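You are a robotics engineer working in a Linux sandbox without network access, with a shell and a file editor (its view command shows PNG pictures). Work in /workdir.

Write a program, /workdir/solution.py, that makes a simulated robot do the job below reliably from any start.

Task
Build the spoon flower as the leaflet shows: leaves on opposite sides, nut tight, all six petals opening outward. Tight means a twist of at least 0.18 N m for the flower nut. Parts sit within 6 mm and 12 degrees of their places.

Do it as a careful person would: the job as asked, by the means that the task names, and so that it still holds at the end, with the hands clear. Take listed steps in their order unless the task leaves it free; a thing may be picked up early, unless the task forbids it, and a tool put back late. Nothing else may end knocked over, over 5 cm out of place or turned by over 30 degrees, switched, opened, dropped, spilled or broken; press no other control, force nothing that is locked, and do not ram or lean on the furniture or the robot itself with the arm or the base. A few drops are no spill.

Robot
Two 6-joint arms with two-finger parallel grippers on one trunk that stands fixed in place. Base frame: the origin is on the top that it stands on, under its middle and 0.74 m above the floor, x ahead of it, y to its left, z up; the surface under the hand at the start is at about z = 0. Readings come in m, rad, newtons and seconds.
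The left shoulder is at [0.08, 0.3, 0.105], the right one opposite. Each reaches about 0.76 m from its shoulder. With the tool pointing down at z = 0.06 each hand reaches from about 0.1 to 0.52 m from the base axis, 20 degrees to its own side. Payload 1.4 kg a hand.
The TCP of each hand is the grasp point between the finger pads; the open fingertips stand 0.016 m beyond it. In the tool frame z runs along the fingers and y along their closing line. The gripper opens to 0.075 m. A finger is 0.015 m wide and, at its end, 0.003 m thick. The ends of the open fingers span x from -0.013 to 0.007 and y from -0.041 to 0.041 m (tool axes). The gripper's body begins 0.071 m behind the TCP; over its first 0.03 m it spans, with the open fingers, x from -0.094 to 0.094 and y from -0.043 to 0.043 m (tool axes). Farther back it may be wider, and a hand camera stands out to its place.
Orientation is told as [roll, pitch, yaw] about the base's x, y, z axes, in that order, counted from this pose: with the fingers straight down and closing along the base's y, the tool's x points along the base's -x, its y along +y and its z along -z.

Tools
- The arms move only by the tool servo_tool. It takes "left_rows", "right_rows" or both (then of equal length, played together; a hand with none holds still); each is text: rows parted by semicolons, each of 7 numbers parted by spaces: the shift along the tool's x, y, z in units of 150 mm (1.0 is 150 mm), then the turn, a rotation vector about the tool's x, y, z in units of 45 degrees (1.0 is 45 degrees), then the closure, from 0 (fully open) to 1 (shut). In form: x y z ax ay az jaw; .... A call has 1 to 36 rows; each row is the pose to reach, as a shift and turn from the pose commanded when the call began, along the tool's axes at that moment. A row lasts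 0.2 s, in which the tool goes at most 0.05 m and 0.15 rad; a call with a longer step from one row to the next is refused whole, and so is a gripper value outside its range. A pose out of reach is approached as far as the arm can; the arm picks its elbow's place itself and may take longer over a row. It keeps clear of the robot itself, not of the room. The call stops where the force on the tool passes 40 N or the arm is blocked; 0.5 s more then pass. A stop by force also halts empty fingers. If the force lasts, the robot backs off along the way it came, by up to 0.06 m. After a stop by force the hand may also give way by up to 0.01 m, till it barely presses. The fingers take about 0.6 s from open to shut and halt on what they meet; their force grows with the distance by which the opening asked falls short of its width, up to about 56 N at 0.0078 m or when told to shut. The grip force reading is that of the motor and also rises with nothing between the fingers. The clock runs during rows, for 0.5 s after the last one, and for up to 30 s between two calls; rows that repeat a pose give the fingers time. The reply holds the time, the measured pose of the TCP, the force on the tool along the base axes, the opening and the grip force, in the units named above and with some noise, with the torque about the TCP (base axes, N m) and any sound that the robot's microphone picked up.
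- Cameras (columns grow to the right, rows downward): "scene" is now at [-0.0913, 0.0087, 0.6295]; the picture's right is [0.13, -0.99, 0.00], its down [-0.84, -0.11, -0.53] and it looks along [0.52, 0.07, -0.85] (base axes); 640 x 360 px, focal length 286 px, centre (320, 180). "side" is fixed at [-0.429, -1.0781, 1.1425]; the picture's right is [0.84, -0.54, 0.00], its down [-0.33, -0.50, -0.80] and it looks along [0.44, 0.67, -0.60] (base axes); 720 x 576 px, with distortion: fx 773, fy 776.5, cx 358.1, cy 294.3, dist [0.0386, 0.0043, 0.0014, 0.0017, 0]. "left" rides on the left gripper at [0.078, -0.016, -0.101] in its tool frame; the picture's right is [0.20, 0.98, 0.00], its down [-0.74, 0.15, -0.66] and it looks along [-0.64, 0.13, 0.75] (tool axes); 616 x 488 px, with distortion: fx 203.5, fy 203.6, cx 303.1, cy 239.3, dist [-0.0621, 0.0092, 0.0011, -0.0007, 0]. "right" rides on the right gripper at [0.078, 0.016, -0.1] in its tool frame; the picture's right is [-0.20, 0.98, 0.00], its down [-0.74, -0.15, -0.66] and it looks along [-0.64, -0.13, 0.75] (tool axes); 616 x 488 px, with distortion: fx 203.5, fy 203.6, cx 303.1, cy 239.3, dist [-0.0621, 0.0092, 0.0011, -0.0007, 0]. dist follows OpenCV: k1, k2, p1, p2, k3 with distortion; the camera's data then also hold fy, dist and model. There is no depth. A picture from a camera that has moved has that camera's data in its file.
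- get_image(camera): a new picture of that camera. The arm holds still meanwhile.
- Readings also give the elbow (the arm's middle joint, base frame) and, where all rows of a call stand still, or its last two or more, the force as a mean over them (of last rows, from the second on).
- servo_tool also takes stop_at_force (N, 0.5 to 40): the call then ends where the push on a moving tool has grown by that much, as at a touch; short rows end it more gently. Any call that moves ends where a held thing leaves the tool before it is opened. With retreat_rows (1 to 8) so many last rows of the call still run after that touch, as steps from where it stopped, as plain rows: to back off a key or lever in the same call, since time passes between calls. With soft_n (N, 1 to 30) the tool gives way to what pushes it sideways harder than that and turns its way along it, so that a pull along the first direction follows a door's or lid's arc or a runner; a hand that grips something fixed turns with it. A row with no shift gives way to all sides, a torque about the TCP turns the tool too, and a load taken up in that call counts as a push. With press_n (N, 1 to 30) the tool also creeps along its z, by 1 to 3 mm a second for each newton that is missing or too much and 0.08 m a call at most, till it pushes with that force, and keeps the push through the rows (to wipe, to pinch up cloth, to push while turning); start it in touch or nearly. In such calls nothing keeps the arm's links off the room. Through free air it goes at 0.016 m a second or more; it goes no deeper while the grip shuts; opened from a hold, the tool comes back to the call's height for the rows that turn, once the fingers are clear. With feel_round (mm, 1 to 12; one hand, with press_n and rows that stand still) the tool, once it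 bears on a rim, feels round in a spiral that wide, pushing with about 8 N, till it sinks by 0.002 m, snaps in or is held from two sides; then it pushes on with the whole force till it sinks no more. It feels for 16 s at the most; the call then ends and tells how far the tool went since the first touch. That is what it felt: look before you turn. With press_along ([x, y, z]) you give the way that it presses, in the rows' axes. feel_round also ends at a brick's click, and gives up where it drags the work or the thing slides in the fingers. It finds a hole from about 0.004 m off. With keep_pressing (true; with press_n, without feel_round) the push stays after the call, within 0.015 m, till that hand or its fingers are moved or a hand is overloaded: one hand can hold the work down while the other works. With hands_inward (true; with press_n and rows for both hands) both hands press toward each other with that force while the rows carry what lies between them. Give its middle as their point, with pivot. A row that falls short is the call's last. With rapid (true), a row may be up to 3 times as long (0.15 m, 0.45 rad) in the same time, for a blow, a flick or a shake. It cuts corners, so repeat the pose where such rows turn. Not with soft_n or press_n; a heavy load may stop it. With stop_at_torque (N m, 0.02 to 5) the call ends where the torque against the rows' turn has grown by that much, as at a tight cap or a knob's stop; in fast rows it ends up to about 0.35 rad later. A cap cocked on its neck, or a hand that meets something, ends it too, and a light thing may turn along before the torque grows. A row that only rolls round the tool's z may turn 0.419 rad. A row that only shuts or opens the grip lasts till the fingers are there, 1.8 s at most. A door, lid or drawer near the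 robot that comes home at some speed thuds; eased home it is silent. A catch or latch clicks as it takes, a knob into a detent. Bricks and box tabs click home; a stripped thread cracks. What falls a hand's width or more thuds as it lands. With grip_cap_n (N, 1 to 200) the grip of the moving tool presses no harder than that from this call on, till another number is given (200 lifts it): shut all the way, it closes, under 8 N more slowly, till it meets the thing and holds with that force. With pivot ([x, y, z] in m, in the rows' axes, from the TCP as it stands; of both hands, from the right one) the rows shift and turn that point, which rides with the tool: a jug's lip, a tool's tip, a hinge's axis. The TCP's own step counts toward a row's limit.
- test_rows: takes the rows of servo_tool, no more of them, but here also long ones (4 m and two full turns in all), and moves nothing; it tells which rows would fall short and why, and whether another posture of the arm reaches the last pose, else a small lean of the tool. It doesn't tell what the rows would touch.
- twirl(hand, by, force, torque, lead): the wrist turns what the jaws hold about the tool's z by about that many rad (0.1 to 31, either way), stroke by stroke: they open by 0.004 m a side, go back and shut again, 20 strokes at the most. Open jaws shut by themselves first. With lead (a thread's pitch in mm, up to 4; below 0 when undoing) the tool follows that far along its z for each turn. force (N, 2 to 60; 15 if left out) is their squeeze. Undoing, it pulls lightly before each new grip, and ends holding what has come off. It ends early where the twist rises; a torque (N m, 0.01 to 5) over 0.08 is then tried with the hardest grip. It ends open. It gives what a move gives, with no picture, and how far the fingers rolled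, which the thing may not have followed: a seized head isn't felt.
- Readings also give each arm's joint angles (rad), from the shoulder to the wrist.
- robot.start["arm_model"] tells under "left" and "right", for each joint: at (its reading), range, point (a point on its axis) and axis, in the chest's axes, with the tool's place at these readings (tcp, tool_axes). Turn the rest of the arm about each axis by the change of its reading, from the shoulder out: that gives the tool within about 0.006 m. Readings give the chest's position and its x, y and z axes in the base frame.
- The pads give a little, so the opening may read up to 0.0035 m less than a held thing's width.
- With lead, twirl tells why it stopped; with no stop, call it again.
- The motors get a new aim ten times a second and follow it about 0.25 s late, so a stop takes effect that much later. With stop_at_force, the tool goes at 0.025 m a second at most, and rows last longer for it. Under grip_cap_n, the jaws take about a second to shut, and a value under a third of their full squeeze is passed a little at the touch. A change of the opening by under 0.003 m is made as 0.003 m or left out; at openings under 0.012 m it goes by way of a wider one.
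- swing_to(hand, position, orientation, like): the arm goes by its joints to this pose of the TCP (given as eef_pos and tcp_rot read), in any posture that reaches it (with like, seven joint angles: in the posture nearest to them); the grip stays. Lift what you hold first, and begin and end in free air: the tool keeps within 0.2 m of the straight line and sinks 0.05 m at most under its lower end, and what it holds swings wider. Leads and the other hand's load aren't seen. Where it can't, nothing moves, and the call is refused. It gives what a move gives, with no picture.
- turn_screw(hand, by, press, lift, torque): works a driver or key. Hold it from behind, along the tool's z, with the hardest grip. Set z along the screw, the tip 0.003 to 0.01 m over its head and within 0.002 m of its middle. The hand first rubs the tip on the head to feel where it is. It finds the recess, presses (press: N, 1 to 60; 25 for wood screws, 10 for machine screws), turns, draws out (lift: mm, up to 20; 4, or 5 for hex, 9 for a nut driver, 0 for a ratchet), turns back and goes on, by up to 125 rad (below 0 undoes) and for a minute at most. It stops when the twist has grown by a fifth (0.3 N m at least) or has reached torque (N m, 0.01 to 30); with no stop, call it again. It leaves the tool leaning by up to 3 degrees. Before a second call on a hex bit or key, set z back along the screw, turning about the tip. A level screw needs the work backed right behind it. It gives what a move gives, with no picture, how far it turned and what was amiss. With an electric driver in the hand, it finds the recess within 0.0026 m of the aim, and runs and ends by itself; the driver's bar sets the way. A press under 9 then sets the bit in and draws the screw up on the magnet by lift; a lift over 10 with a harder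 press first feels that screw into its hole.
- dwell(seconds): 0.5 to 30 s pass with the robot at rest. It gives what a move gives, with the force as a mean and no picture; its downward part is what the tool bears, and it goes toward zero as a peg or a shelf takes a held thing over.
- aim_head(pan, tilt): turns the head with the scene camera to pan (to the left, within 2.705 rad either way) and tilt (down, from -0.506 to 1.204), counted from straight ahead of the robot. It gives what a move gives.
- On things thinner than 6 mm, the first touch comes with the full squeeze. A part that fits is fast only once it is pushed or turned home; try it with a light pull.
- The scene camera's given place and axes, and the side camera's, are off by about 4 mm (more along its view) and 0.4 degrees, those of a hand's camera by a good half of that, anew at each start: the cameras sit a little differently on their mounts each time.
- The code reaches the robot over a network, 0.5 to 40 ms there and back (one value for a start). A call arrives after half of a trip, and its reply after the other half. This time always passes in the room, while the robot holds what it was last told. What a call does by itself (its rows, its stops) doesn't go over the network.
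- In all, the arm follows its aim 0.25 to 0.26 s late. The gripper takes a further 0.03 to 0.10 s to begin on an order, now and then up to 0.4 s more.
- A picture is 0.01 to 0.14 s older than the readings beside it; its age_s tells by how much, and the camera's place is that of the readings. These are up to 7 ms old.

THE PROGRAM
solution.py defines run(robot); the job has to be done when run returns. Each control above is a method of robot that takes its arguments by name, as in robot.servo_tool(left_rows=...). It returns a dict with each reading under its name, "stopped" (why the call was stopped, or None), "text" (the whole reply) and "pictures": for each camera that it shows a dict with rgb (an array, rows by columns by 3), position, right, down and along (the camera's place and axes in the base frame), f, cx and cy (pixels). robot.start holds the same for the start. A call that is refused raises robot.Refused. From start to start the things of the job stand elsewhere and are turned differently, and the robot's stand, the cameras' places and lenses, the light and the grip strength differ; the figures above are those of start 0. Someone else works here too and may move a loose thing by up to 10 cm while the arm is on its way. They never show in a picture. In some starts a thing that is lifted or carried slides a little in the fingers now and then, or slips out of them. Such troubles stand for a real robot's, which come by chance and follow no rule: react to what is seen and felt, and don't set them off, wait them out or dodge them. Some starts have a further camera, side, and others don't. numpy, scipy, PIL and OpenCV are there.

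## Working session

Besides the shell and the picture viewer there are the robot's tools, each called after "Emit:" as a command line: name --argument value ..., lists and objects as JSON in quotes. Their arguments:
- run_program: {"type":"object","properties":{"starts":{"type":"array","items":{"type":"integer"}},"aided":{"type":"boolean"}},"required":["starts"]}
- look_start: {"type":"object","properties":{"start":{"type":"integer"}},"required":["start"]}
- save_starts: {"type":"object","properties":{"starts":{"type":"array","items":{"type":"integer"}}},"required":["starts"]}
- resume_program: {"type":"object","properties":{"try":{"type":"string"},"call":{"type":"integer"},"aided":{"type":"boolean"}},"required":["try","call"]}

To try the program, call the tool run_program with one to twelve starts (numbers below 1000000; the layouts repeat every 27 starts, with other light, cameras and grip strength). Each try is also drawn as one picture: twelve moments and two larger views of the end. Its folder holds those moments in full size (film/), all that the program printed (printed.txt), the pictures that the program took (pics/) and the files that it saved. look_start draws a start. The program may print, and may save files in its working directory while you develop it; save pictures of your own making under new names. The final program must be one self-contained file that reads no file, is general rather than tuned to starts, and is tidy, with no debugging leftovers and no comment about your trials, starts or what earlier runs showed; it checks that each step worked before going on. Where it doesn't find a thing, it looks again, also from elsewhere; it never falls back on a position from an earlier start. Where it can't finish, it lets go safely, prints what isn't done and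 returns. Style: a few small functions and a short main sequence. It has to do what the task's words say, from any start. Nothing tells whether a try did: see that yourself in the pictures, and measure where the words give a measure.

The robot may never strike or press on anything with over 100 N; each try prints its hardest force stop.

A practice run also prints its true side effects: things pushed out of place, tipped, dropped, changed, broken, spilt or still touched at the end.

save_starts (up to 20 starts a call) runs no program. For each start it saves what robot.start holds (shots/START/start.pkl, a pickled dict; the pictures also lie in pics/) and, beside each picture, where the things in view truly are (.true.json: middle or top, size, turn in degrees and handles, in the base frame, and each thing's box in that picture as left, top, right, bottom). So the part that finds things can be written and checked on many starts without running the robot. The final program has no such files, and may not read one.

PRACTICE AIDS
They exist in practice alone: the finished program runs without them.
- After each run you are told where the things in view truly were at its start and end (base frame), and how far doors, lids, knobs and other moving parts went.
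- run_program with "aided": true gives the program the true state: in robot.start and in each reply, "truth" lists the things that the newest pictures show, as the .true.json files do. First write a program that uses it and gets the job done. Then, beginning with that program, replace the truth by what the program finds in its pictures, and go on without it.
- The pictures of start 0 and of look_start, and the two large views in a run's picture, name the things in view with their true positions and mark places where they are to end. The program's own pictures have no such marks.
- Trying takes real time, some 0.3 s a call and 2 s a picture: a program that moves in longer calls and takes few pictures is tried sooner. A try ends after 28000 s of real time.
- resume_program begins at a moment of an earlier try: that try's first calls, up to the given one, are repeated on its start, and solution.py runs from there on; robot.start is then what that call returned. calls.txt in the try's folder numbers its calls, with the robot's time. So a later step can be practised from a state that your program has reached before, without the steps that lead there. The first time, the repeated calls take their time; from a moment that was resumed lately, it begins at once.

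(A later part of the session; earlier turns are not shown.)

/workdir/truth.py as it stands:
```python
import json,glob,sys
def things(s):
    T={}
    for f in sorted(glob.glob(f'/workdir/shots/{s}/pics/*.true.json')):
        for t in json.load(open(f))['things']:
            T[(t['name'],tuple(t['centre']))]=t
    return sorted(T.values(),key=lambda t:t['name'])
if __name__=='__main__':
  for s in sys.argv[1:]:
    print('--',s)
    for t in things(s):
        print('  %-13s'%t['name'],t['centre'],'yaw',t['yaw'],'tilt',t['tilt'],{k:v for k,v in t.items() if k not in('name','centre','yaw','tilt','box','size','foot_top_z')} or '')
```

```bash
cd /workdir; cat src/g_world.py src/h_grasp.py src/k_pick.py
```

```text
# ---------------------------------------------------------------- what is known of the bench

FOLDED = np.array([0, -20, 75, 80, 0, 0]) * DEG
FIXTURES = "stand", "stem board", "petal board"
# The steps of the leaflet: the part, its height on the stand in mm and its turn in degrees.
STEPS = [("sleeve", 20, 0), ("leaf", 56, 0), ("sleeve", 68, 0), ("leaf", 104, 180), ("sleeve", 116, 0), ("holder", 152, 0),
         ("disc", 170, 0), ("nut", 185, 0)] + [("petal", 155.5, yaw) for yaw in (0, 120, 240, 60, 180, 300)]
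LEAF, HOLDER, NUT = 1, 5, 7


class Part:
    def __init__(self, kind, T, score=1.0):
        self.kind, self.shape, self.T, self.score = kind, SHAPES[kind], T, score
        self.arm, self.hold, self.width = None, None, None
        self.spread = np.array([0.03, 0.03, 1e-4, 1e-4, 1e-4, 0.2] if kind in FIXTURES else [5 * MM] * 3 + [0.1] * 3)

    @property
    def middle(self):
        return apply(self.T, self.shape.middle)[0]

    def load(self):
        """Balls that cover the part, in the frame of the hand that holds it."""
        points = apply(self.hold, thin(self.shape.skin, 5 * MM))
        return np.c_[points, np.full(len(points), MM)]


class World:
    def __init__(self, robot):
        self.robot, self.left, self.right = robot, Arm(robot, "left"), Arm(robot, "right")
        self.arms, self.parts, self.end = (self.left, self.right), [], None
        self.built, self.tight = {}, False                      # for each step done, its part's pose on the stand
        self.stand = Part("stand", turn("z", -np.pi / 2))       # its x is the way that the first leaf points
        self.clutter, self.limits = np.array([[0, 0, -1.0]]), np.array([[-0.35, -0.8, -1], [0.9, 0.9, 2]])

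    def other(self, arm):
        return self.right if arm is self.left else self.left

    def look(self, arm=None):
        """A picture by the arm's camera, or else by the head's."""
        camera, balls = arm.side if arm else "scene", [np.minimum(TRUNK, [9, 9, 9, 45 * MM])]
        for each in self.arms:
            hand, links = body(each, each.q, each.gap)
            balls += [links + [0, 0, 0, 10 * MM]] + ([] if each is arm else [hand + [0, 0, 0, 3 * MM]])
        return View(self.robot.get_image(camera=camera)["pictures"][camera], arm, np.vstack(balls))

    def loose(self, kind):
        return [part for part in self.parts if part.kind == kind]

    def to_do(self):
        return [step for step in range(len(STEPS)) if step not in self.built]

    def seat(self, step):
        """Where the part of a step belongs."""
        kind, height, yaw = STEPS[step]
        if kind == "petal":
            return self.stand.T @ turn("z", heading(self.built[HOLDER][:3, 0]) + yaw * DEG) @ shift(20.5 * MM, 0, height * MM)
        return self.stand.T @ turn("z", yaw * DEG) @ shift(z=height * MM)

    def record(self, step, T):
        """Notes that the part of a step sits on the stand in that pose, or for None that it does not."""
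        self.built.pop(step, None)
        if T is not None:
            self.built[step] = inv(self.stand.T) @ T
        pieces = [(SHAPES["stand"], np.eye(4))] + [(SHAPES[STEPS[k][0]], pose) for k, pose in self.built.items()]
        self.stand.shape = Shape([apply(pose, solid.points) / MM for shape, pose in pieces for solid in shape.solids],
                                 [apply(pose, rim * MM) / MM for shape, pose in pieces for rim in shape.rims])

    def held(self, arm):
        return next((part for part in self.parts if part.arm is arm), None)

    def space(self, arm, without=(), alone=False):
        """The arm's free space; alone, the other arm is taken to be out of the way."""
        for part in self.parts:
            if part.arm:
                part.T = part.arm.pose @ part.hold
        things = [part for part in self.parts if part.arm is not arm and part not in without]
        points = np.vstack([self.clutter] + [apply(part.T, part.shape.skin) for part in things])
        return Space(arm, None if alone else self.other(arm), points, self.limits)

    def follow(self, arm, goal):
        """Takes the arm to these joint angles along a free way."""
        part = self.held(arm)
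        for q in self.space(arm).route(arm.q, goal, arm.gap, part and part.load()):
            arm.travel([q])

    def make_room(self, arm, poses):
        """Sends the other arm off if it is in the way of these hand poses."""
        q, part = arm.joints(poses), self.held(arm)
        with_it, alone = (self.space(arm, alone=alone).clearance(q, arm.gap, part and part.load()) for alone in (False, True))
        if (with_it < np.minimum(alone, 10 * MM)).any():
            self.park(self.other(arm))

    def move(self, arm, T):
        """Takes the hand to a pose, if need be after sending the other arm off."""
        self.make_room(arm, T)
        try:
            self.follow(arm, arm.joints(T))
        except Blocked:
            self.park(self.other(arm))
            self.follow(arm, arm.joints(T))

    def park(self, arm):
        """Folds the arm up, turned away from the other one."""
        folded = FOLDED + np.outer([25, 10, 0, -10], [DEG if arm is self.left else -DEG, 0, 0, 0, 0, 0])
        self.follow(arm, folded[np.minimum(self.space(arm).clearance(folded, arm.gap), 0.02).argmax()])
# ---------------------------------------------------------------- choosing a grasp

PAD = shift(2 * MM, 0, 11.5 * MM)      # the spot on the finger pads that meets a part
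SPARE, LIFT = 12 * MM, 35 * MM         # how much wider than a part the fingers open, and from how far they come
AROUND, OVER = range(0, 360, 12), range(-180, 180, 6)
# How a part is held to be mounted: its width there, the spots, and the hand's headings, tilts and best tilt.
MAIN_GRASPS = {"sleeve": (16, [(0, 0, 25)], AROUND, range(0, 91, 9), 54),
               "leaf": (18, [(0, 0, 6), (0, 0, 8.5)], (-150, -30, 30, 150), range(-20, 66, 5), 55),
               "holder": (47.2, [(0, 0, 12.5)], range(30, 360, 60), range(-10, 46, 5), 25),
               "disc": (30, [(0, 0, 7.7)], AROUND, range(0, 41, 5), 20),
               "nut": (25, [(0, 0, 19)], AROUND, range(20, 41, 5), 30),
               "petal": (36, [(21.3, 0, 50.1)], (0, 180), range(-180, 180, 4), 58)}
# How it is held so that the other hand can take it over.
OTHER_GRASPS = {"sleeve": (16, [(0, 0, 7)], AROUND, range(90, 181, 9), 120),
                "leaf": (6, [(22, 0, 9.5)], (0, 180), OVER, 150),
                "holder": (52, [(0, 0, 2)], AROUND, range(135, 181, 9), 180),
                "disc": (30, [(0, 0, 0.3)], AROUND, range(140, 181, 8), 180),
                "nut": (15.6, [(0, 0, 5)], AROUND, range(72, 181, 9), 135),
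                "petal": (6, [(0, 0, 9), (0, 0, 21)], (0, 180), OVER, 90)}


class Grasps:
    """Poses of the hand in a part's frame, the merit of each, and how wide the part is there."""

    def __init__(self, poses, merit, width):
        self.poses, self.merit, self.width = poses, merit, width

    def rated(self, room, least=-2 * MM):
        """Those that have at least that much room, which adds to their merit; the best come first."""
        merit = self.merit + np.minimum(room, 4 * MM) + 3 * np.minimum(room - MM, 0)
        order = np.argsort(-merit)
        order = order[room[order] >= least]
        return Grasps(self.poses[order], merit[order], self.width)

    def some(self, count):
        """The best and a few others."""
        keep = np.unique(np.geomspace(1, len(self.merit), count).astype(int)) - 1 if len(self.merit) > count else slice(None)
        return Grasps(self.poses[keep], self.merit[keep], self.width)

    @property
    def best(self):
        return self.merit.max(initial=-np.inf)


@functools.cache
def grasps(kind, main=True):
    width, spots, yaws, tilts, best = (MAIN_GRASPS if main else OTHER_GRASPS)[kind]
    poses = np.array([shift(*np.array(spot) * MM) @ pointing(yaw * DEG, tilt * DEG) @ inv(PAD)
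                      for spot in spots for yaw in yaws for tilt in tilts])
    balls = carry(poses, hand_balls("left", (width + 4) * MM))
    poses = poses[(cKDTree(SHAPES[kind].skin).query(balls[..., :3])[0] - balls[..., 3]).min(1) > MM]
    return Grasps(poses, -abs(np.arccos(-poses[:, 2, 2].clip(-1, 1)) / DEG - best) * 0.05 * MM, width * MM)


def room_along(space, stations):
    """The least clearance over stations, each a stack of hand poses and a gap. Near the joints' limits it counts less."""
    q = [space.arm.joints(poses) for poses, _ in stations]
    ease = np.min([slack(each) for each in q], 0)
    room = np.where(ease > 3 * DEG, (ease / DEG - 2) * 0.4 * MM, -1)
    for each, (_, gap) in zip(q, stations):
        good = room > -2 * MM
        if good.any():
            room[good] = np.minimum(room[good], space.clearance(each[good], gap))
    return room


def to_pick(space, T, choice, least=-2 * MM):
    """The grasps with which the hand can come down on a part that lies in that pose."""
    poses, width = T @ choice.poses, choice.width
    stations = [(shift(z=lift) @ poses, width + SPARE) for lift in (0, LIFT / 3, LIFT)] + [(poses, width)]
    return choice.rated(room_along(space, stations), least)


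def resting(kind, pitch):
    """The pose of a part that rests in that pitch on the bench, at the origin."""
    lean = turn("y", pitch * DEG)
    skin = apply(lean, SHAPES[kind].skin)
    return shift(*-skin[:, :2].mean(0), -skin[:, 2].min()) @ lean


def pitch_of(part):
    return max(KINDS[part.kind][1], key=lambda pitch: turn("y", pitch * DEG)[2, :3] @ part.T[2, :3])


def from_above(part, choice):
    """The grasps that keep the hand off the bench, wherever the part may lie."""
    balls = carry(resting(part.kind, pitch_of(part)) @ choice.poses, hand_balls("left", choice.width + SPARE))
    fingers, bulk = np.split(balls[..., 2] - balls[..., 3], [2 * len(FINGER_BALLS)], 1)
    return choice.rated(np.minimum(fingers.min(1), bulk.min(1) - 8 * MM), 1.5 * MM)


def free_places(space, kind, pitches):
    """Random poses in which a part could rest on the bare bench."""
    for _ in range(1500):
        place = shift(*RNG.uniform([0.1, -0.3], [0.5, 0.45])) @ turn("z", RNG.uniform(0, 2 * np.pi))
        place = place @ resting(kind, RNG.choice(pitches))
        points = apply(place, SHAPES[kind].skin[::10])
        if space.tree.query(points)[0].min() > 22 * MM and (points < space.limits[1] - 0.1).all():
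            yield place


def better_place(world, part, taker, wanted):
    """An arm, its grasps and a place to put the part, from where the taker can pick it up as wanted."""
    spaces = {arm: world.space(arm, [part], alone=True) for arm in world.arms}
    ways = [(arm, to_pick(spaces[arm], part.T, grasps(part.kind, main)).some(30)) for arm in world.arms for main in (True, False)]
    found = []
    for count, place in enumerate(free_places(spaces[taker], part.kind, [pitch_of(part)])):
        after = to_pick(spaces[taker], place, wanted.some(30), MM).best
        for arm, choice in ways:
            if choice.best > -1 and (after > -1 or count % 10 == 0):
                there = to_pick(spaces[arm], place, choice, MM)
                merit = there.best + max(after, -0.05) - norm(place[:2, 3] - [0.25, 0]) / 100
                found += [(merit, arm, there, place)] * len(there.poses[:1])
        if count > 60 and sum(merit > -0.02 for merit, *_ in found) > 8:
            break
    if not found:
        raise Failed(f"no way to move a {part.kind}")
    return max(found, key=first)[1:]
# ---------------------------------------------------------------- picking parts up

FORCE, UP, BACK = 40, shift(z=LIFT), shift(z=-LIFT)


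def check_hold(arm, part):
    if not -4.5 * MM < arm.gap - part.width < 2.5 * MM:
        raise Failed(f"the {part.kind} is not in the {arm.side} hand as it should be")


def close_on(world, arm, part, pose, width):
    """From close by, looks whether the part is still there, and shuts the hand on it in that pose."""
    start, giver = arm.pose, part.arm
    arm.settle(start, 1.5 * MM)
    screens = [(hand_solids(giver.gap), giver.pose)] if giver else []
    spread = [3 * MM] * 3 + [3 * DEG] * 3 if giver else [4 * MM, 4 * MM, 1.5 * MM, 1e-4, 1e-4, 8 * DEG]
    views, frame = [world.look(arm)], shift(*part.middle)
    T, met = max((fit(part.shape, part.T, views, spread, reaches + (4, 3, 2, 2, 1.5), screens, frame=frame)
                  for reaches in ((), (14, 8))), key=lambda each: each[1].mean())
    if met.mean() < 0.25:
        raise Failed(f"the {part.kind} is no longer where it was")
    goal = T @ pose
    near = shift(*unit((start - part.T @ pose)[:3, 3]) * 9 * MM) @ goal
    arm.glide(start, near, 4 * MM)
    arm.settle(near, 1.2 * MM, 5)
    arm.glide(near, goal)
    if norm((arm.pose - goal)[:3, 3]) > 2 * MM:
        arm.settle(goal, 2 * MM, 4)
    x, _, z = (inv(arm.pose) @ goal)[:3, 3]
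    arm.grip(0, FORCE)
    part.arm, part.hold, part.width = arm, shift(x, 0, z) @ inv(pose), width
    check_hold(arm, part)


def take(world, arm, part, choice):
    """Picks a part off the bench with the best of these grasps."""
    goal = part.T @ choice.poses[0]
    arm.grip(choice.width + SPARE)
    world.make_room(arm, goal)
    world.move(arm, UP @ goal)
    arm.settle(UP @ goal, 1.5 * MM)
    close_on(world, arm, part, choice.poses[0], choice.width)
    arm.glide(arm.pose, shift(z=0.045) @ goal, 8 * MM)
    check_hold(arm, part)


def put(world, arm, place):
    """Sets the part that the arm holds down in that pose."""
    part = world.held(arm)
    goal = shift(z=0.5 * MM) @ place @ inv(part.hold)
    world.make_room(arm, goal)
    world.move(arm, UP @ goal)
    arm.settle(UP @ goal, 1.5 * MM)
    arm.glide(UP @ goal, goal, 3 * MM)
    part.arm, part.T = None, shift(*(arm.pose - goal)[:2, 3]) @ place
    arm.grip(part.width + SPARE)
    arm.glide(goal, UP @ goal, 8 * MM)


def pick_up(world, arm, part, wanted):
    """Picks a part up with one of the wanted grasps; if need be, it is first put in a better place."""
    for _ in range(3):
        choice = to_pick(world.space(arm, [part], alone=True), part.T, wanted, MM)
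        if len(choice.poses):
            return take(world, arm, part, choice)
        helper, choice, place = better_place(world, part, arm, wanted)
        take(world, helper, part, choice)
        put(world, helper, place)
    raise Failed(f"the {part.kind} cannot be picked up as it has to be")


def beside(pose, width, wanted):
    """The wanted grasps that the left hand can take while the right one holds the part in that pose."""
    left = carry(wanted.poses, hand_balls("left", wanted.width + SPARE))
    return wanted.rated(apart(left, carry(pose, hand_balls("right", width + SPARE))) - 3 * MM, 0)


def meeting(world, part, wanted):
    """The pose in which the right hand is to hold the part out, and the grasp with which the left one takes it."""
    wanted, count = beside(inv(part.hold), part.width, wanted), 60000
    T = shift(*RNG.uniform([0.12, -0.3, 0.08], [0.45, 0.3, 0.35], (count, 3)).T)
    T[:, :3, :3] = Rotation.random(count, RNG).as_matrix()
    which = RNG.integers(len(wanted.poses), size=count)
    hands = [(world.right, T @ inv(part.hold), part.width + SPARE), (world.left, T @ wanted.poses[which], wanted.width + SPARE)]
    good = np.flatnonzero(np.min([slack(arm.joints(poses)) for arm, poses, _ in hands], 0) > 12 * DEG)[:300]
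    room, bodies = [], []
    for arm, poses, gap in hands:
        stations = [(poses[good], gap), (poses[good] @ BACK, gap)]
        room.append(room_along(world.space(arm, [part], alone=True), stations))
        bodies.append(np.concatenate([each for poses, _ in stations for each in body(arm, arm.joints(poses), gap)], 1))
    bodies = [balls[:, balls[0, :, 3] > 0.012] for balls in bodies] if len(good) else bodies
    room = np.min(room + [apart(*bodies) - 10 * MM], 0)
    if room.max(initial=-1) < 2 * MM:
        raise Failed(f"no room to hand the {part.kind} over")
    best = good[(np.minimum(room, 12 * MM) + wanted.merit[which[good]] - T[good, 2, 3] / 50 - (room < 2 * MM)).argmax()]
    return T[best], wanted.poses[which[best]]


def hand_over(world, part, wanted):
    """Passes a part from the right hand to the left one."""
    left, right = world.arms
    T, pose = meeting(world, part, wanted)
    left.grip(wanted.width + SPARE)
    giving, gap = T @ inv(part.hold), part.width + SPARE
    world.move(right, giving)
    right.settle(giving, 1.5 * MM)
    part.T = right.pose @ part.hold
    world.follow(left, left.joints(part.T @ pose @ BACK))
    left.settle(part.T @ pose @ BACK, 1.5 * MM)
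    close_on(world, left, part, pose, wanted.width)
    right.grip(gap)
    right.glide(giving, giving @ BACK, 6 * MM)


def fetch(world, kind, wanted):
    """Gets the handiest part of that kind into the left hand, held as wanted."""
    plans = []
    for part in world.loose(kind):
        arm, choice = world.left, from_above(part, wanted)
        if not len(choice.poses):
            arm, choice = world.right, from_above(part, grasps(kind, False))
            fitting = np.array([beside(pose, choice.width, wanted).best for pose in choice.poses])
            choice = choice.rated(fitting - fitting.max(initial=-1) + 4 * MM, 0)
        if len(choice.poses):
            spaces = {each: world.space(each, [part], alone=True) for each in world.arms}
            movable = max(to_pick(space, part.T, grasps(kind)).best for space in spaces.values())
            plans.append((max(to_pick(spaces[arm], part.T, choice, MM).best, movable - 0.05, -1), part, arm, choice))
    if not plans:
        raise Failed(f"there is no {kind} that can be taken")
    _, part, arm, choice = max(plans, key=first)
    pick_up(world, arm, part, choice)
    if arm is world.right:
        hand_over(world, part, wanted)
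    return part


def put_away(world, arm):
    """Sets down what the arm still holds, wherever there is room."""
    part = world.held(arm)
    space, held = world.space(arm, alone=True), Grasps(inv(part.hold)[None], np.zeros(1), part.width)
    for place in free_places(space, part.kind, KINDS[part.kind][1]):
        if to_pick(space, place, held, 1.5 * MM).best > -1:
            return put(world, arm, place)
    raise Failed(f"no place for the {part.kind}")
```

```bash
cd /workdir; cat src/l_mount.py src/m_main.py; cat t2.py; cat dev2.py x1.py
```

```text
# ---------------------------------------------------------------- mounting parts

STEM_TOP, SOCKET_TOP = 189 * MM, 170 * MM
TURNS = {"sleeve": 18, "leaf": 1, "holder": 6, "disc": 18, "nut": 18, "petal": 1}    # in how many ways each part fits
NUT_RUN, STROKE = 7 * MM, 90 * DEG     # how far the nut runs down the thread, and how far one stroke turns it
TWIST = 0.22                           # N m; 0.18 counts as tight


def at_height(world, T, height):
    """The same poses at that height over the stand's foot."""
    return shift(z=world.stand.T[2, 3] + height - T[..., 2, 3]) @ T


def rim_of(world, kind, seat):
    """The pose in which a part first meets the stem or its socket."""
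    return at_height(world, seat, SOCKET_TOP if kind == "petal" else STEM_TOP)


def release_gap(kind, width):
    return width + (SPARE / 2 if kind == "petal" else SPARE)


def room_to_mount(world, space, kind, seats, poses, width):
    """The clearance with which the hand can bring the part to each seat in each grasp, and let go."""
    low = at_height(world, seats, np.maximum(seats[:, 2, 3] - world.stand.T[2, 3], 0.145))[:, None]
    above, gap = shift(z=12 * MM) @ rim_of(world, kind, seats)[:, None], release_gap(kind, width)
    stations = [(low @ poses, gap), (above @ poses, width)] + [(low @ poses @ shift(z=-back), gap) for back in (LIFT / 3, LIFT)]
    return room_along(space, stations)


def register(world, view, spot, screens):
    """Shifts the view so that it shows the flower around that spot where it is known to be."""
    stand = world.stand
    piece = stand.shape.near(apply(inv(stand.T), spot)[0], 0.05)
    T, met = max((fit(piece, stand.T, [view], [2 * MM] * 3 + [1e-5] * 3, reaches + (3, 2, 2, 1.5), screens, loose=1e-5)
                  for reaches in ((), (8,))), key=lambda each: each[1].mean())
    view.T = stand.T @ inv(T) @ view.T
    return met.mean()


def lookout_posts(world, part, spot):
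    """Poses of the right hand from which it sees, across the left camera's view, the spot where the part is to go in."""
    space, posts = world.space(world.right), []
    eye = (world.left.pose @ world.left.mount())[:3, 3]
    for _ in range(2 if part.kind == "petal" else 1):
        T = viewpoint(space, spot, [eye], (0.05, 0.6), 8 * MM)[1]
        if T is not None:
            posts.append(T)
            eye = (T @ world.right.mount())[:3, 3]
    return posts


def measure(world, part, posts):
    """Finds the held part's pose against the flower in the same pictures, and from it how the hand holds it."""
    left, right = world.arms
    views = [world.look(left)]
    for post in posts:
        with contextlib.suppress(Blocked):
            if norm(right.pose - post) > 0.1:
                world.follow(right, right.joints(post))
            views.append(world.look(right))
    posts.reverse()
    pad, T, hand = left.pose @ PAD, left.pose @ part.hold, (hand_solids(left.gap), left.pose)
    seen = [register(world, view, T[:3, 3], [hand, (part.shape.solids, T)]) for view in views]
    screens, spread = [hand, (world.stand.shape.solids, world.stand.T)], [2 * MM] * 3 + [1.5 * DEG, 5 * DEG, 1.5 * DEG]
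    options = dict(screens=screens, loose=0.25 * MM, frame=pad)
    T, met = fit(part.shape, T, views, spread, (5, 4, 3, 2, 2, 1.5, 1.5), **options)
    if met.mean() < 0.5:
        slid = [pad @ turn("y", angle * DEG) @ inv(pad) @ T for angle in (-24, -12, 0, 12, 24)]
        T, met = best_fit(part.shape, [T] + [fit(part.shape, S, views, spread, (16, 10), **options)[0] for S in slid],
                          views, spread, (5, 4, 3, 2, 2, 1.5, 1.5), **options)
    if max(seen) < 0.3 or met.mean() < 0.3:
        raise Failed(f"the {part.kind} and the flower are not seen where they should be")
    part.hold = inv(left.pose) @ T
    return T


def enter(world, part, seat):
    """Lines the held part up over the stem or its socket, by sight, and starts it in."""
    arm, rim = world.left, rim_of(world, part.kind, seat)
    arm.settle(shift(z=10 * MM) @ rim @ inv(part.hold))
    posts = lookout_posts(world, part, rim[:3, 3] + [0, 0, 5 * MM])
    measure(world, part, posts)
    for offset in np.r_[np.zeros((2, 3)), ring(0.8 * MM, 0, 4), ring(1.4 * MM, 0, 4, np.pi / 4)]:
        above = shift(z=4 * MM) @ rim @ shift(*offset)
        for _ in range(4):
            arm.settle(above @ inv(part.hold), 0.4 * MM, 4)
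            if norm((measure(world, part, posts) - above)[:2, 3]) < (0.45 if part.kind == "petal" else 0.7) * MM:
                break
        top = above @ inv(part.hold)
        arm.glide(top, shift(z=-10 * MM) @ top, 1.2 * MM)
        if measure(world, part, posts)[2, 3] < rim[2, 3] - 2.3 * MM:
            return
        arm.glide(shift(z=-10 * MM) @ top, shift(z=3 * MM) @ top, 3 * MM)
    raise Failed(f"the {part.kind} does not go in")


def lower(world, part, seat):
    """Takes the started part down as far as the hand has room, with a slight twist wherever it catches."""
    arm, last, yaw = world.left, world.left.pose, 0
    way = shift(z=np.arange((last @ part.hold - seat)[2, 3].clip(0), -1.5 * MM, -0.5 * MM)) @ seat
    poses, gap = way @ inv(part.hold), release_gap(part.kind, part.width)
    room = room_along(world.space(arm, alone=True), [(poses, gap), (poses @ BACK, gap)])
    count = np.logical_and.accumulate((room > 2 * MM) | (way[:, 2, 3] > 0.145)).sum()
    world.make_room(arm, np.r_[poses[:count], poses[:count] @ BACK])
    for T in way[:count][::-18][::-1]:
        for yaw in yaw + np.array([0, 4, -4, 8, -8, 12, -12]) * DEG:
            goal = T @ turn("z", yaw) @ inv(part.hold)
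            arm.glide(last, goal, 1.5 * MM)
            last = goal
            if (arm.pose - goal)[2, 3] < 5 * MM:
                break
        else:
            raise Failed(f"the {part.kind} sticks")


def confirm(world, step, seat):
    """Looks whether the part of a step sits at that seat, if in doubt again from elsewhere, and notes what is seen."""
    kind, stand, views = STEPS[step][0], world.stand, []
    shape, middle = SHAPES[kind], apply(seat, SHAPES[kind].middle)[0]
    starts = seat @ turn("z", np.array([-8, 0, 8] if kind in ("leaf", "holder") else [0]) * DEG)
    for _ in range(2):
        world.record(step, seat)
        fresh = look_closer(world, middle, 2, (0.15, 0.75), 0.035, views)
        world.record(step, None)
        for view in fresh:
            register(world, view, middle, [(shape.solids, seat)])
        views += fresh
        T, met = best_fit(shape, starts, views, [MM, MM, 2 * MM, 2 * DEG, 2 * DEG, 6 * DEG], (5, 4, 3, 2, 2, 1.5),
                          [(stand.shape.solids, stand.T)])
        if met.mean() > 0.4 and norm((T - seat)[:3, 3]) < 3.5 * MM:
            world.record(step, T if kind == "petal" else seat @ turn("z", heading((inv(seat) @ T)[:3, 0])))
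            return True
    return False


def mount(world, step):
    """Fetches the part of a step and puts it on the flower."""
    kind, arm = STEPS[step][0], world.left
    seats = world.seat(step) @ turn("z", np.arange(TURNS[kind]) * 2 * np.pi / TURNS[kind])
    choice, space = grasps(kind), world.space(arm, alone=True)
    wanted = choice.rated(room_to_mount(world, space, kind, seats, choice.poses, choice.width).max(0), 1.5 * MM)
    if not len(wanted.poses):
        raise Failed(f"there is no room to mount the {kind}")
    part = fetch(world, kind, wanted)
    room = room_to_mount(world, world.space(arm, alone=True), kind, seats, inv(part.hold), part.width)[:, 0]
    bend = abs(arm.joints(seats @ inv(part.hold))[:, 4:]).sum(1)
    seat = seats[(np.minimum(room, 5 * MM) - bend * MM).argmax()]
    above = shift(z=12 * MM) @ rim_of(world, kind, seat)
    world.move(arm, above @ inv(part.hold))
    try:
        enter(world, part, seat)
        lower(world, part, seat)
    except Failed:
        arm.glide(arm.pose, shift(z=(above - arm.pose @ part.hold)[2, 3]) @ arm.pose, 3 * MM)
        raise
    pose = arm.pose
    world.parts.remove(part)
    arm.grip(release_gap(kind, part.width))
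    arm.glide(pose, pose @ BACK, 5 * MM)
    if not confirm(world, step, seat):
        raise Failed(f"the {kind} is not in its place")


def tighten(world):
    """Runs the nut down with a light grip, stroke by stroke, and then twists it tight with a firm one."""
    def hand(angle, sunk):
        return seat @ shift(z=-sunk) @ turn("z", start - angle) @ shift(z=19 * MM) @ pointing(0, 30 * DEG) @ inv(PAD)

    arm, seat, gap = world.left, world.seat(NUT), grasps("nut").width + SPARE
    start = heading(apply(inv(seat), SHOULDER["left"])[0]) + np.pi + STROKE / 2
    arm.grip(gap)
    world.park(world.right)
    world.move(arm, hand(0, 0) @ BACK)
    arm.glide(hand(0, 0) @ BACK, hand(0, 0), 4 * MM)
    firm, tight = False, False
    for stroke in range(45):
        sunk = min(stroke * 0.3 * MM, NUT_RUN - MM)
        angles = np.linspace(0, 0.6 * STROKE, 37) if firm else np.linspace(0, STROKE, 16)
        arm.settle(hand(0, sunk), 1.2 * MM)
        arm.grip(0, 45 if firm else 20)
        try:
            arm.send(arm.joints(hand(angles, sunk + MM * angles / STROKE))[1:], stop_at_torque=TWIST if firm else TWIST / 2)
        except Failed as stop:
            firm, tight = True, firm and "torque" in str(stop)
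        reached = wrap(heading(hand(0, 0)[:3, 1]) - heading(arm.pose[:3, 1]))
        arm.grip(gap)
        arm.wiggle(arm.joints(hand(np.linspace(reached, 0, 12), sunk)), fade=0)
        if tight:
            break
    arm.glide(hand(0, sunk), hand(0, sunk) @ BACK, 5 * MM)
    world.tight = tight and confirm(world, NUT, shift(z=-NUT_RUN) @ seat)
    holder = world.stand.T @ world.built[HOLDER]
    if not world.tight:
        world.record(NUT, seat)
        raise Failed("the nut has not come tight on its seat")
    if not confirm(world, HOLDER, holder):
        world.record(HOLDER, holder)
# ---------------------------------------------------------------- the job

def review(world, steps):
    """Looks which of these steps are done."""
    for step in steps:
        confirm(world, step, world.stand.T @ world.built[step] if step in world.built else world.seat(step))


def free_hands(world):
    """Sets down what the hands still hold and draws them back."""
    for arm in world.arms:
        part = world.held(arm)
        if part and arm.gap < 1.2 * MM:
            world.parts.remove(part)
        elif part:
            put_away(world, arm)
    for arm in world.arms:
        world.park(arm)


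def build(world):
    """Takes the steps that are left, in the leaflet's order."""
    for step in range(len(STEPS)):
        if step not in world.built:
            mount(world, step)
        if step == NUT and not world.tight:
            tighten(world)
    review(world, range(NUT + 1, len(STEPS) - 1))


def run(robot):
    world = World(robot)
    wake(world)
    for attempt in range(10):
        try:
            free_hands(world)
            survey(world)
            review(world, world.to_do()[:attempt > 0])
            build(world)
        except Failed as trouble:
            print(f"Trouble: {trouble}.")
        if not world.to_do():
            break
    with contextlib.suppress(Failed):
        free_hands(world)
    undone = [f"{STEPS[step][0]} (step {step + 1})" for step in world.to_do()] + ["tightening the nut"] * (not world.tight)
    print("Not done: " + ", ".join(undone) if undone else "The flower is built.")
"""offline feasibility of mounting over stand positions"""
from data import *
from truth import things
import sys
P=[(x,y) for y in (0.045,0.1,0.2,0.3,0.4,0.5) for x in (0.31,0.38)]
for x,y in P[int(sys.argv[1])::2]:
    w=world(); w.built={}; w.stand=Part('stand',shift(x,y)@turn('z',-np.pi/2)); w.parts=[w.stand]; w.end=y+0.305; w.limits[1,1]=w.end+0.045; out=[]; t=time.time()
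    w.clutter=grid((x+0.18,x+0.18),(y-0.25,y+0.25),(0,0.1),0.01).reshape(-1,3)
    for step,(kind,_,_) in enumerate(STEPS):
        seats = w.seat(step) @ turn("z", np.arange(TURNS[kind]) * 2 * np.pi / TURNS[kind]); c=grasps(kind)
        room=room_to_mount(w,w.space(w.left,alone=True),kind,seats,c.poses,c.width).max(0); W=c.rated(room,1.5*MM)
        al=np.arctan2(W.poses[:,0,2],-W.poses[:,2,2])/DEG if kind=='petal' else np.arccos(-W.poses[:,2,2].clip(-1,1))/DEG
        out.append(f"{kind[:2]}{len(al)}[{al.min():.0f},{al.max():.0f}]{room.max()/MM:.1f}" if len(al) else f"{kind[:2]} NONE {room.max()/MM:.1f}")
        w.record(step,shift(z=-7*MM*(kind=='nut'))@seats[0]@turn('z',-6*DEG*(kind=='holder')))
    print((x,y),' '.join(out),round(time.time()-t))
"""dev harness, appended to the program for aided runs"""
import sys,pickle,os,time; sys.path.insert(0,'/workdir')
np.set_printoptions(precision=2,suppress=True,linewidth=200)
NAME={'stem sleeve':'sleeve','spoon leaf':'leaf','petal holder':'holder','centre disc':'disc','flower nut':'nut','spoon petal':'petal','flower stand':'stand','stem parts board':'stem board','petal board':'petal board'}
REC=[];TRUTH={};T0=time.time();LOG=open('log.txt','w',buffering=1); NCALL=[0]
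def log(*a): print(f'{time.time()-T0:5.0f} c{NCALL[0]} v{len(REC)}',*a,file=LOG)
class Spy:
    def __init__(s,r): s.r=r
    def __getattr__(s,k):
        f=getattr(s.r,k)
        if not callable(f) or k=='Refused': return f
        def g(**a):
            NCALL[0]+=1; r=f(**a)
            if k=='get_image': s.truth=r.get('truth',[]); TRUTH.update({(t['name'],tuple(t['centre'])):t for t in s.truth})
            return r
        return g
_init=View.__init__
def _hook(s,p,a,b):
    _init(s,p,a,b); s.n=len(REC); REC.append(1)
    pickle.dump((dict(p,rgb=cv2.imencode('.png',p['rgb'])[1]),a and (a.side,a.play.copy(),a.gap),b,a and a.errors),open(f'view{s.n}.pkl','wb'))
View.__init__=_hook
def after(name,f):
    g=globals()[name]
    def h(*a,**k):
        t=time.time(); r=g(*a,**k); f(r,time.time()-t,*a,**k); return r
    globals()[name]=h
def state(w): return dict(errors=[a.errors for a in w.arms],end=w.end,clutter=w.clutter,parts=[(p.kind,p.T,p.score,p.arm and p.arm.side,p.hold) for p in w.parts],built=w.built,truth=list(TRUTH.values()),views=len(REC),q=[a.q for a in w.arms],jaw=[a.jaw for a in w.arms],bias=[a.bias for a in w.arms],call=NCALL[0])
def report(w):
    tr=lambda p:min([t for t in TRUTH.values() if NAME.get(t['name'])==p.kind],key=lambda t:norm(p.middle-t['centre']),default=dict(centre=[0,0,0],yaw=0,tilt=0))
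    off=np.mean([(p.middle-tr(p)['centre'])*[1,1,0] for p in w.parts[:3]],0); out=[]
    for p in w.parts[3:]:
        t=tr(p); out.append(f"{p.kind[:2]}{p.score*100:.0f}/{norm(p.middle-off-t['centre'])/MM:.0f}/{np.arccos(p.T[2,2].clip(-1,1))/DEG-t['tilt']:.0f}")
    return f"yaw {heading(w.stand.T[:3,0])/DEG:.0f} "+' '.join(out)
after('look_closer',lambda r,t,w,p,*a:log('closer',p,[(v.n,v.arm.side[0],round(float(norm(v.eye-p)),2)) for v in r],round(t)))
after('find_fixtures',lambda r,t,*a:log('fixtures',round(t)))
after('find_parts',lambda r,t,w,v,k,n:log('found',k,np.array([p.score for p in w.loose(k)]),round(t)))
def _surveyed(r,t,w): log('survey',report(w)); pickle.dump(state(w),open(f'survey{len(w.built)}.pkl','wb'))
after('survey',_surveyed)
def run(robot):
    w=World(Spy(robot)); wake(w); survey(w); print(report(w),round(time.time()-T0),len(REC))
```

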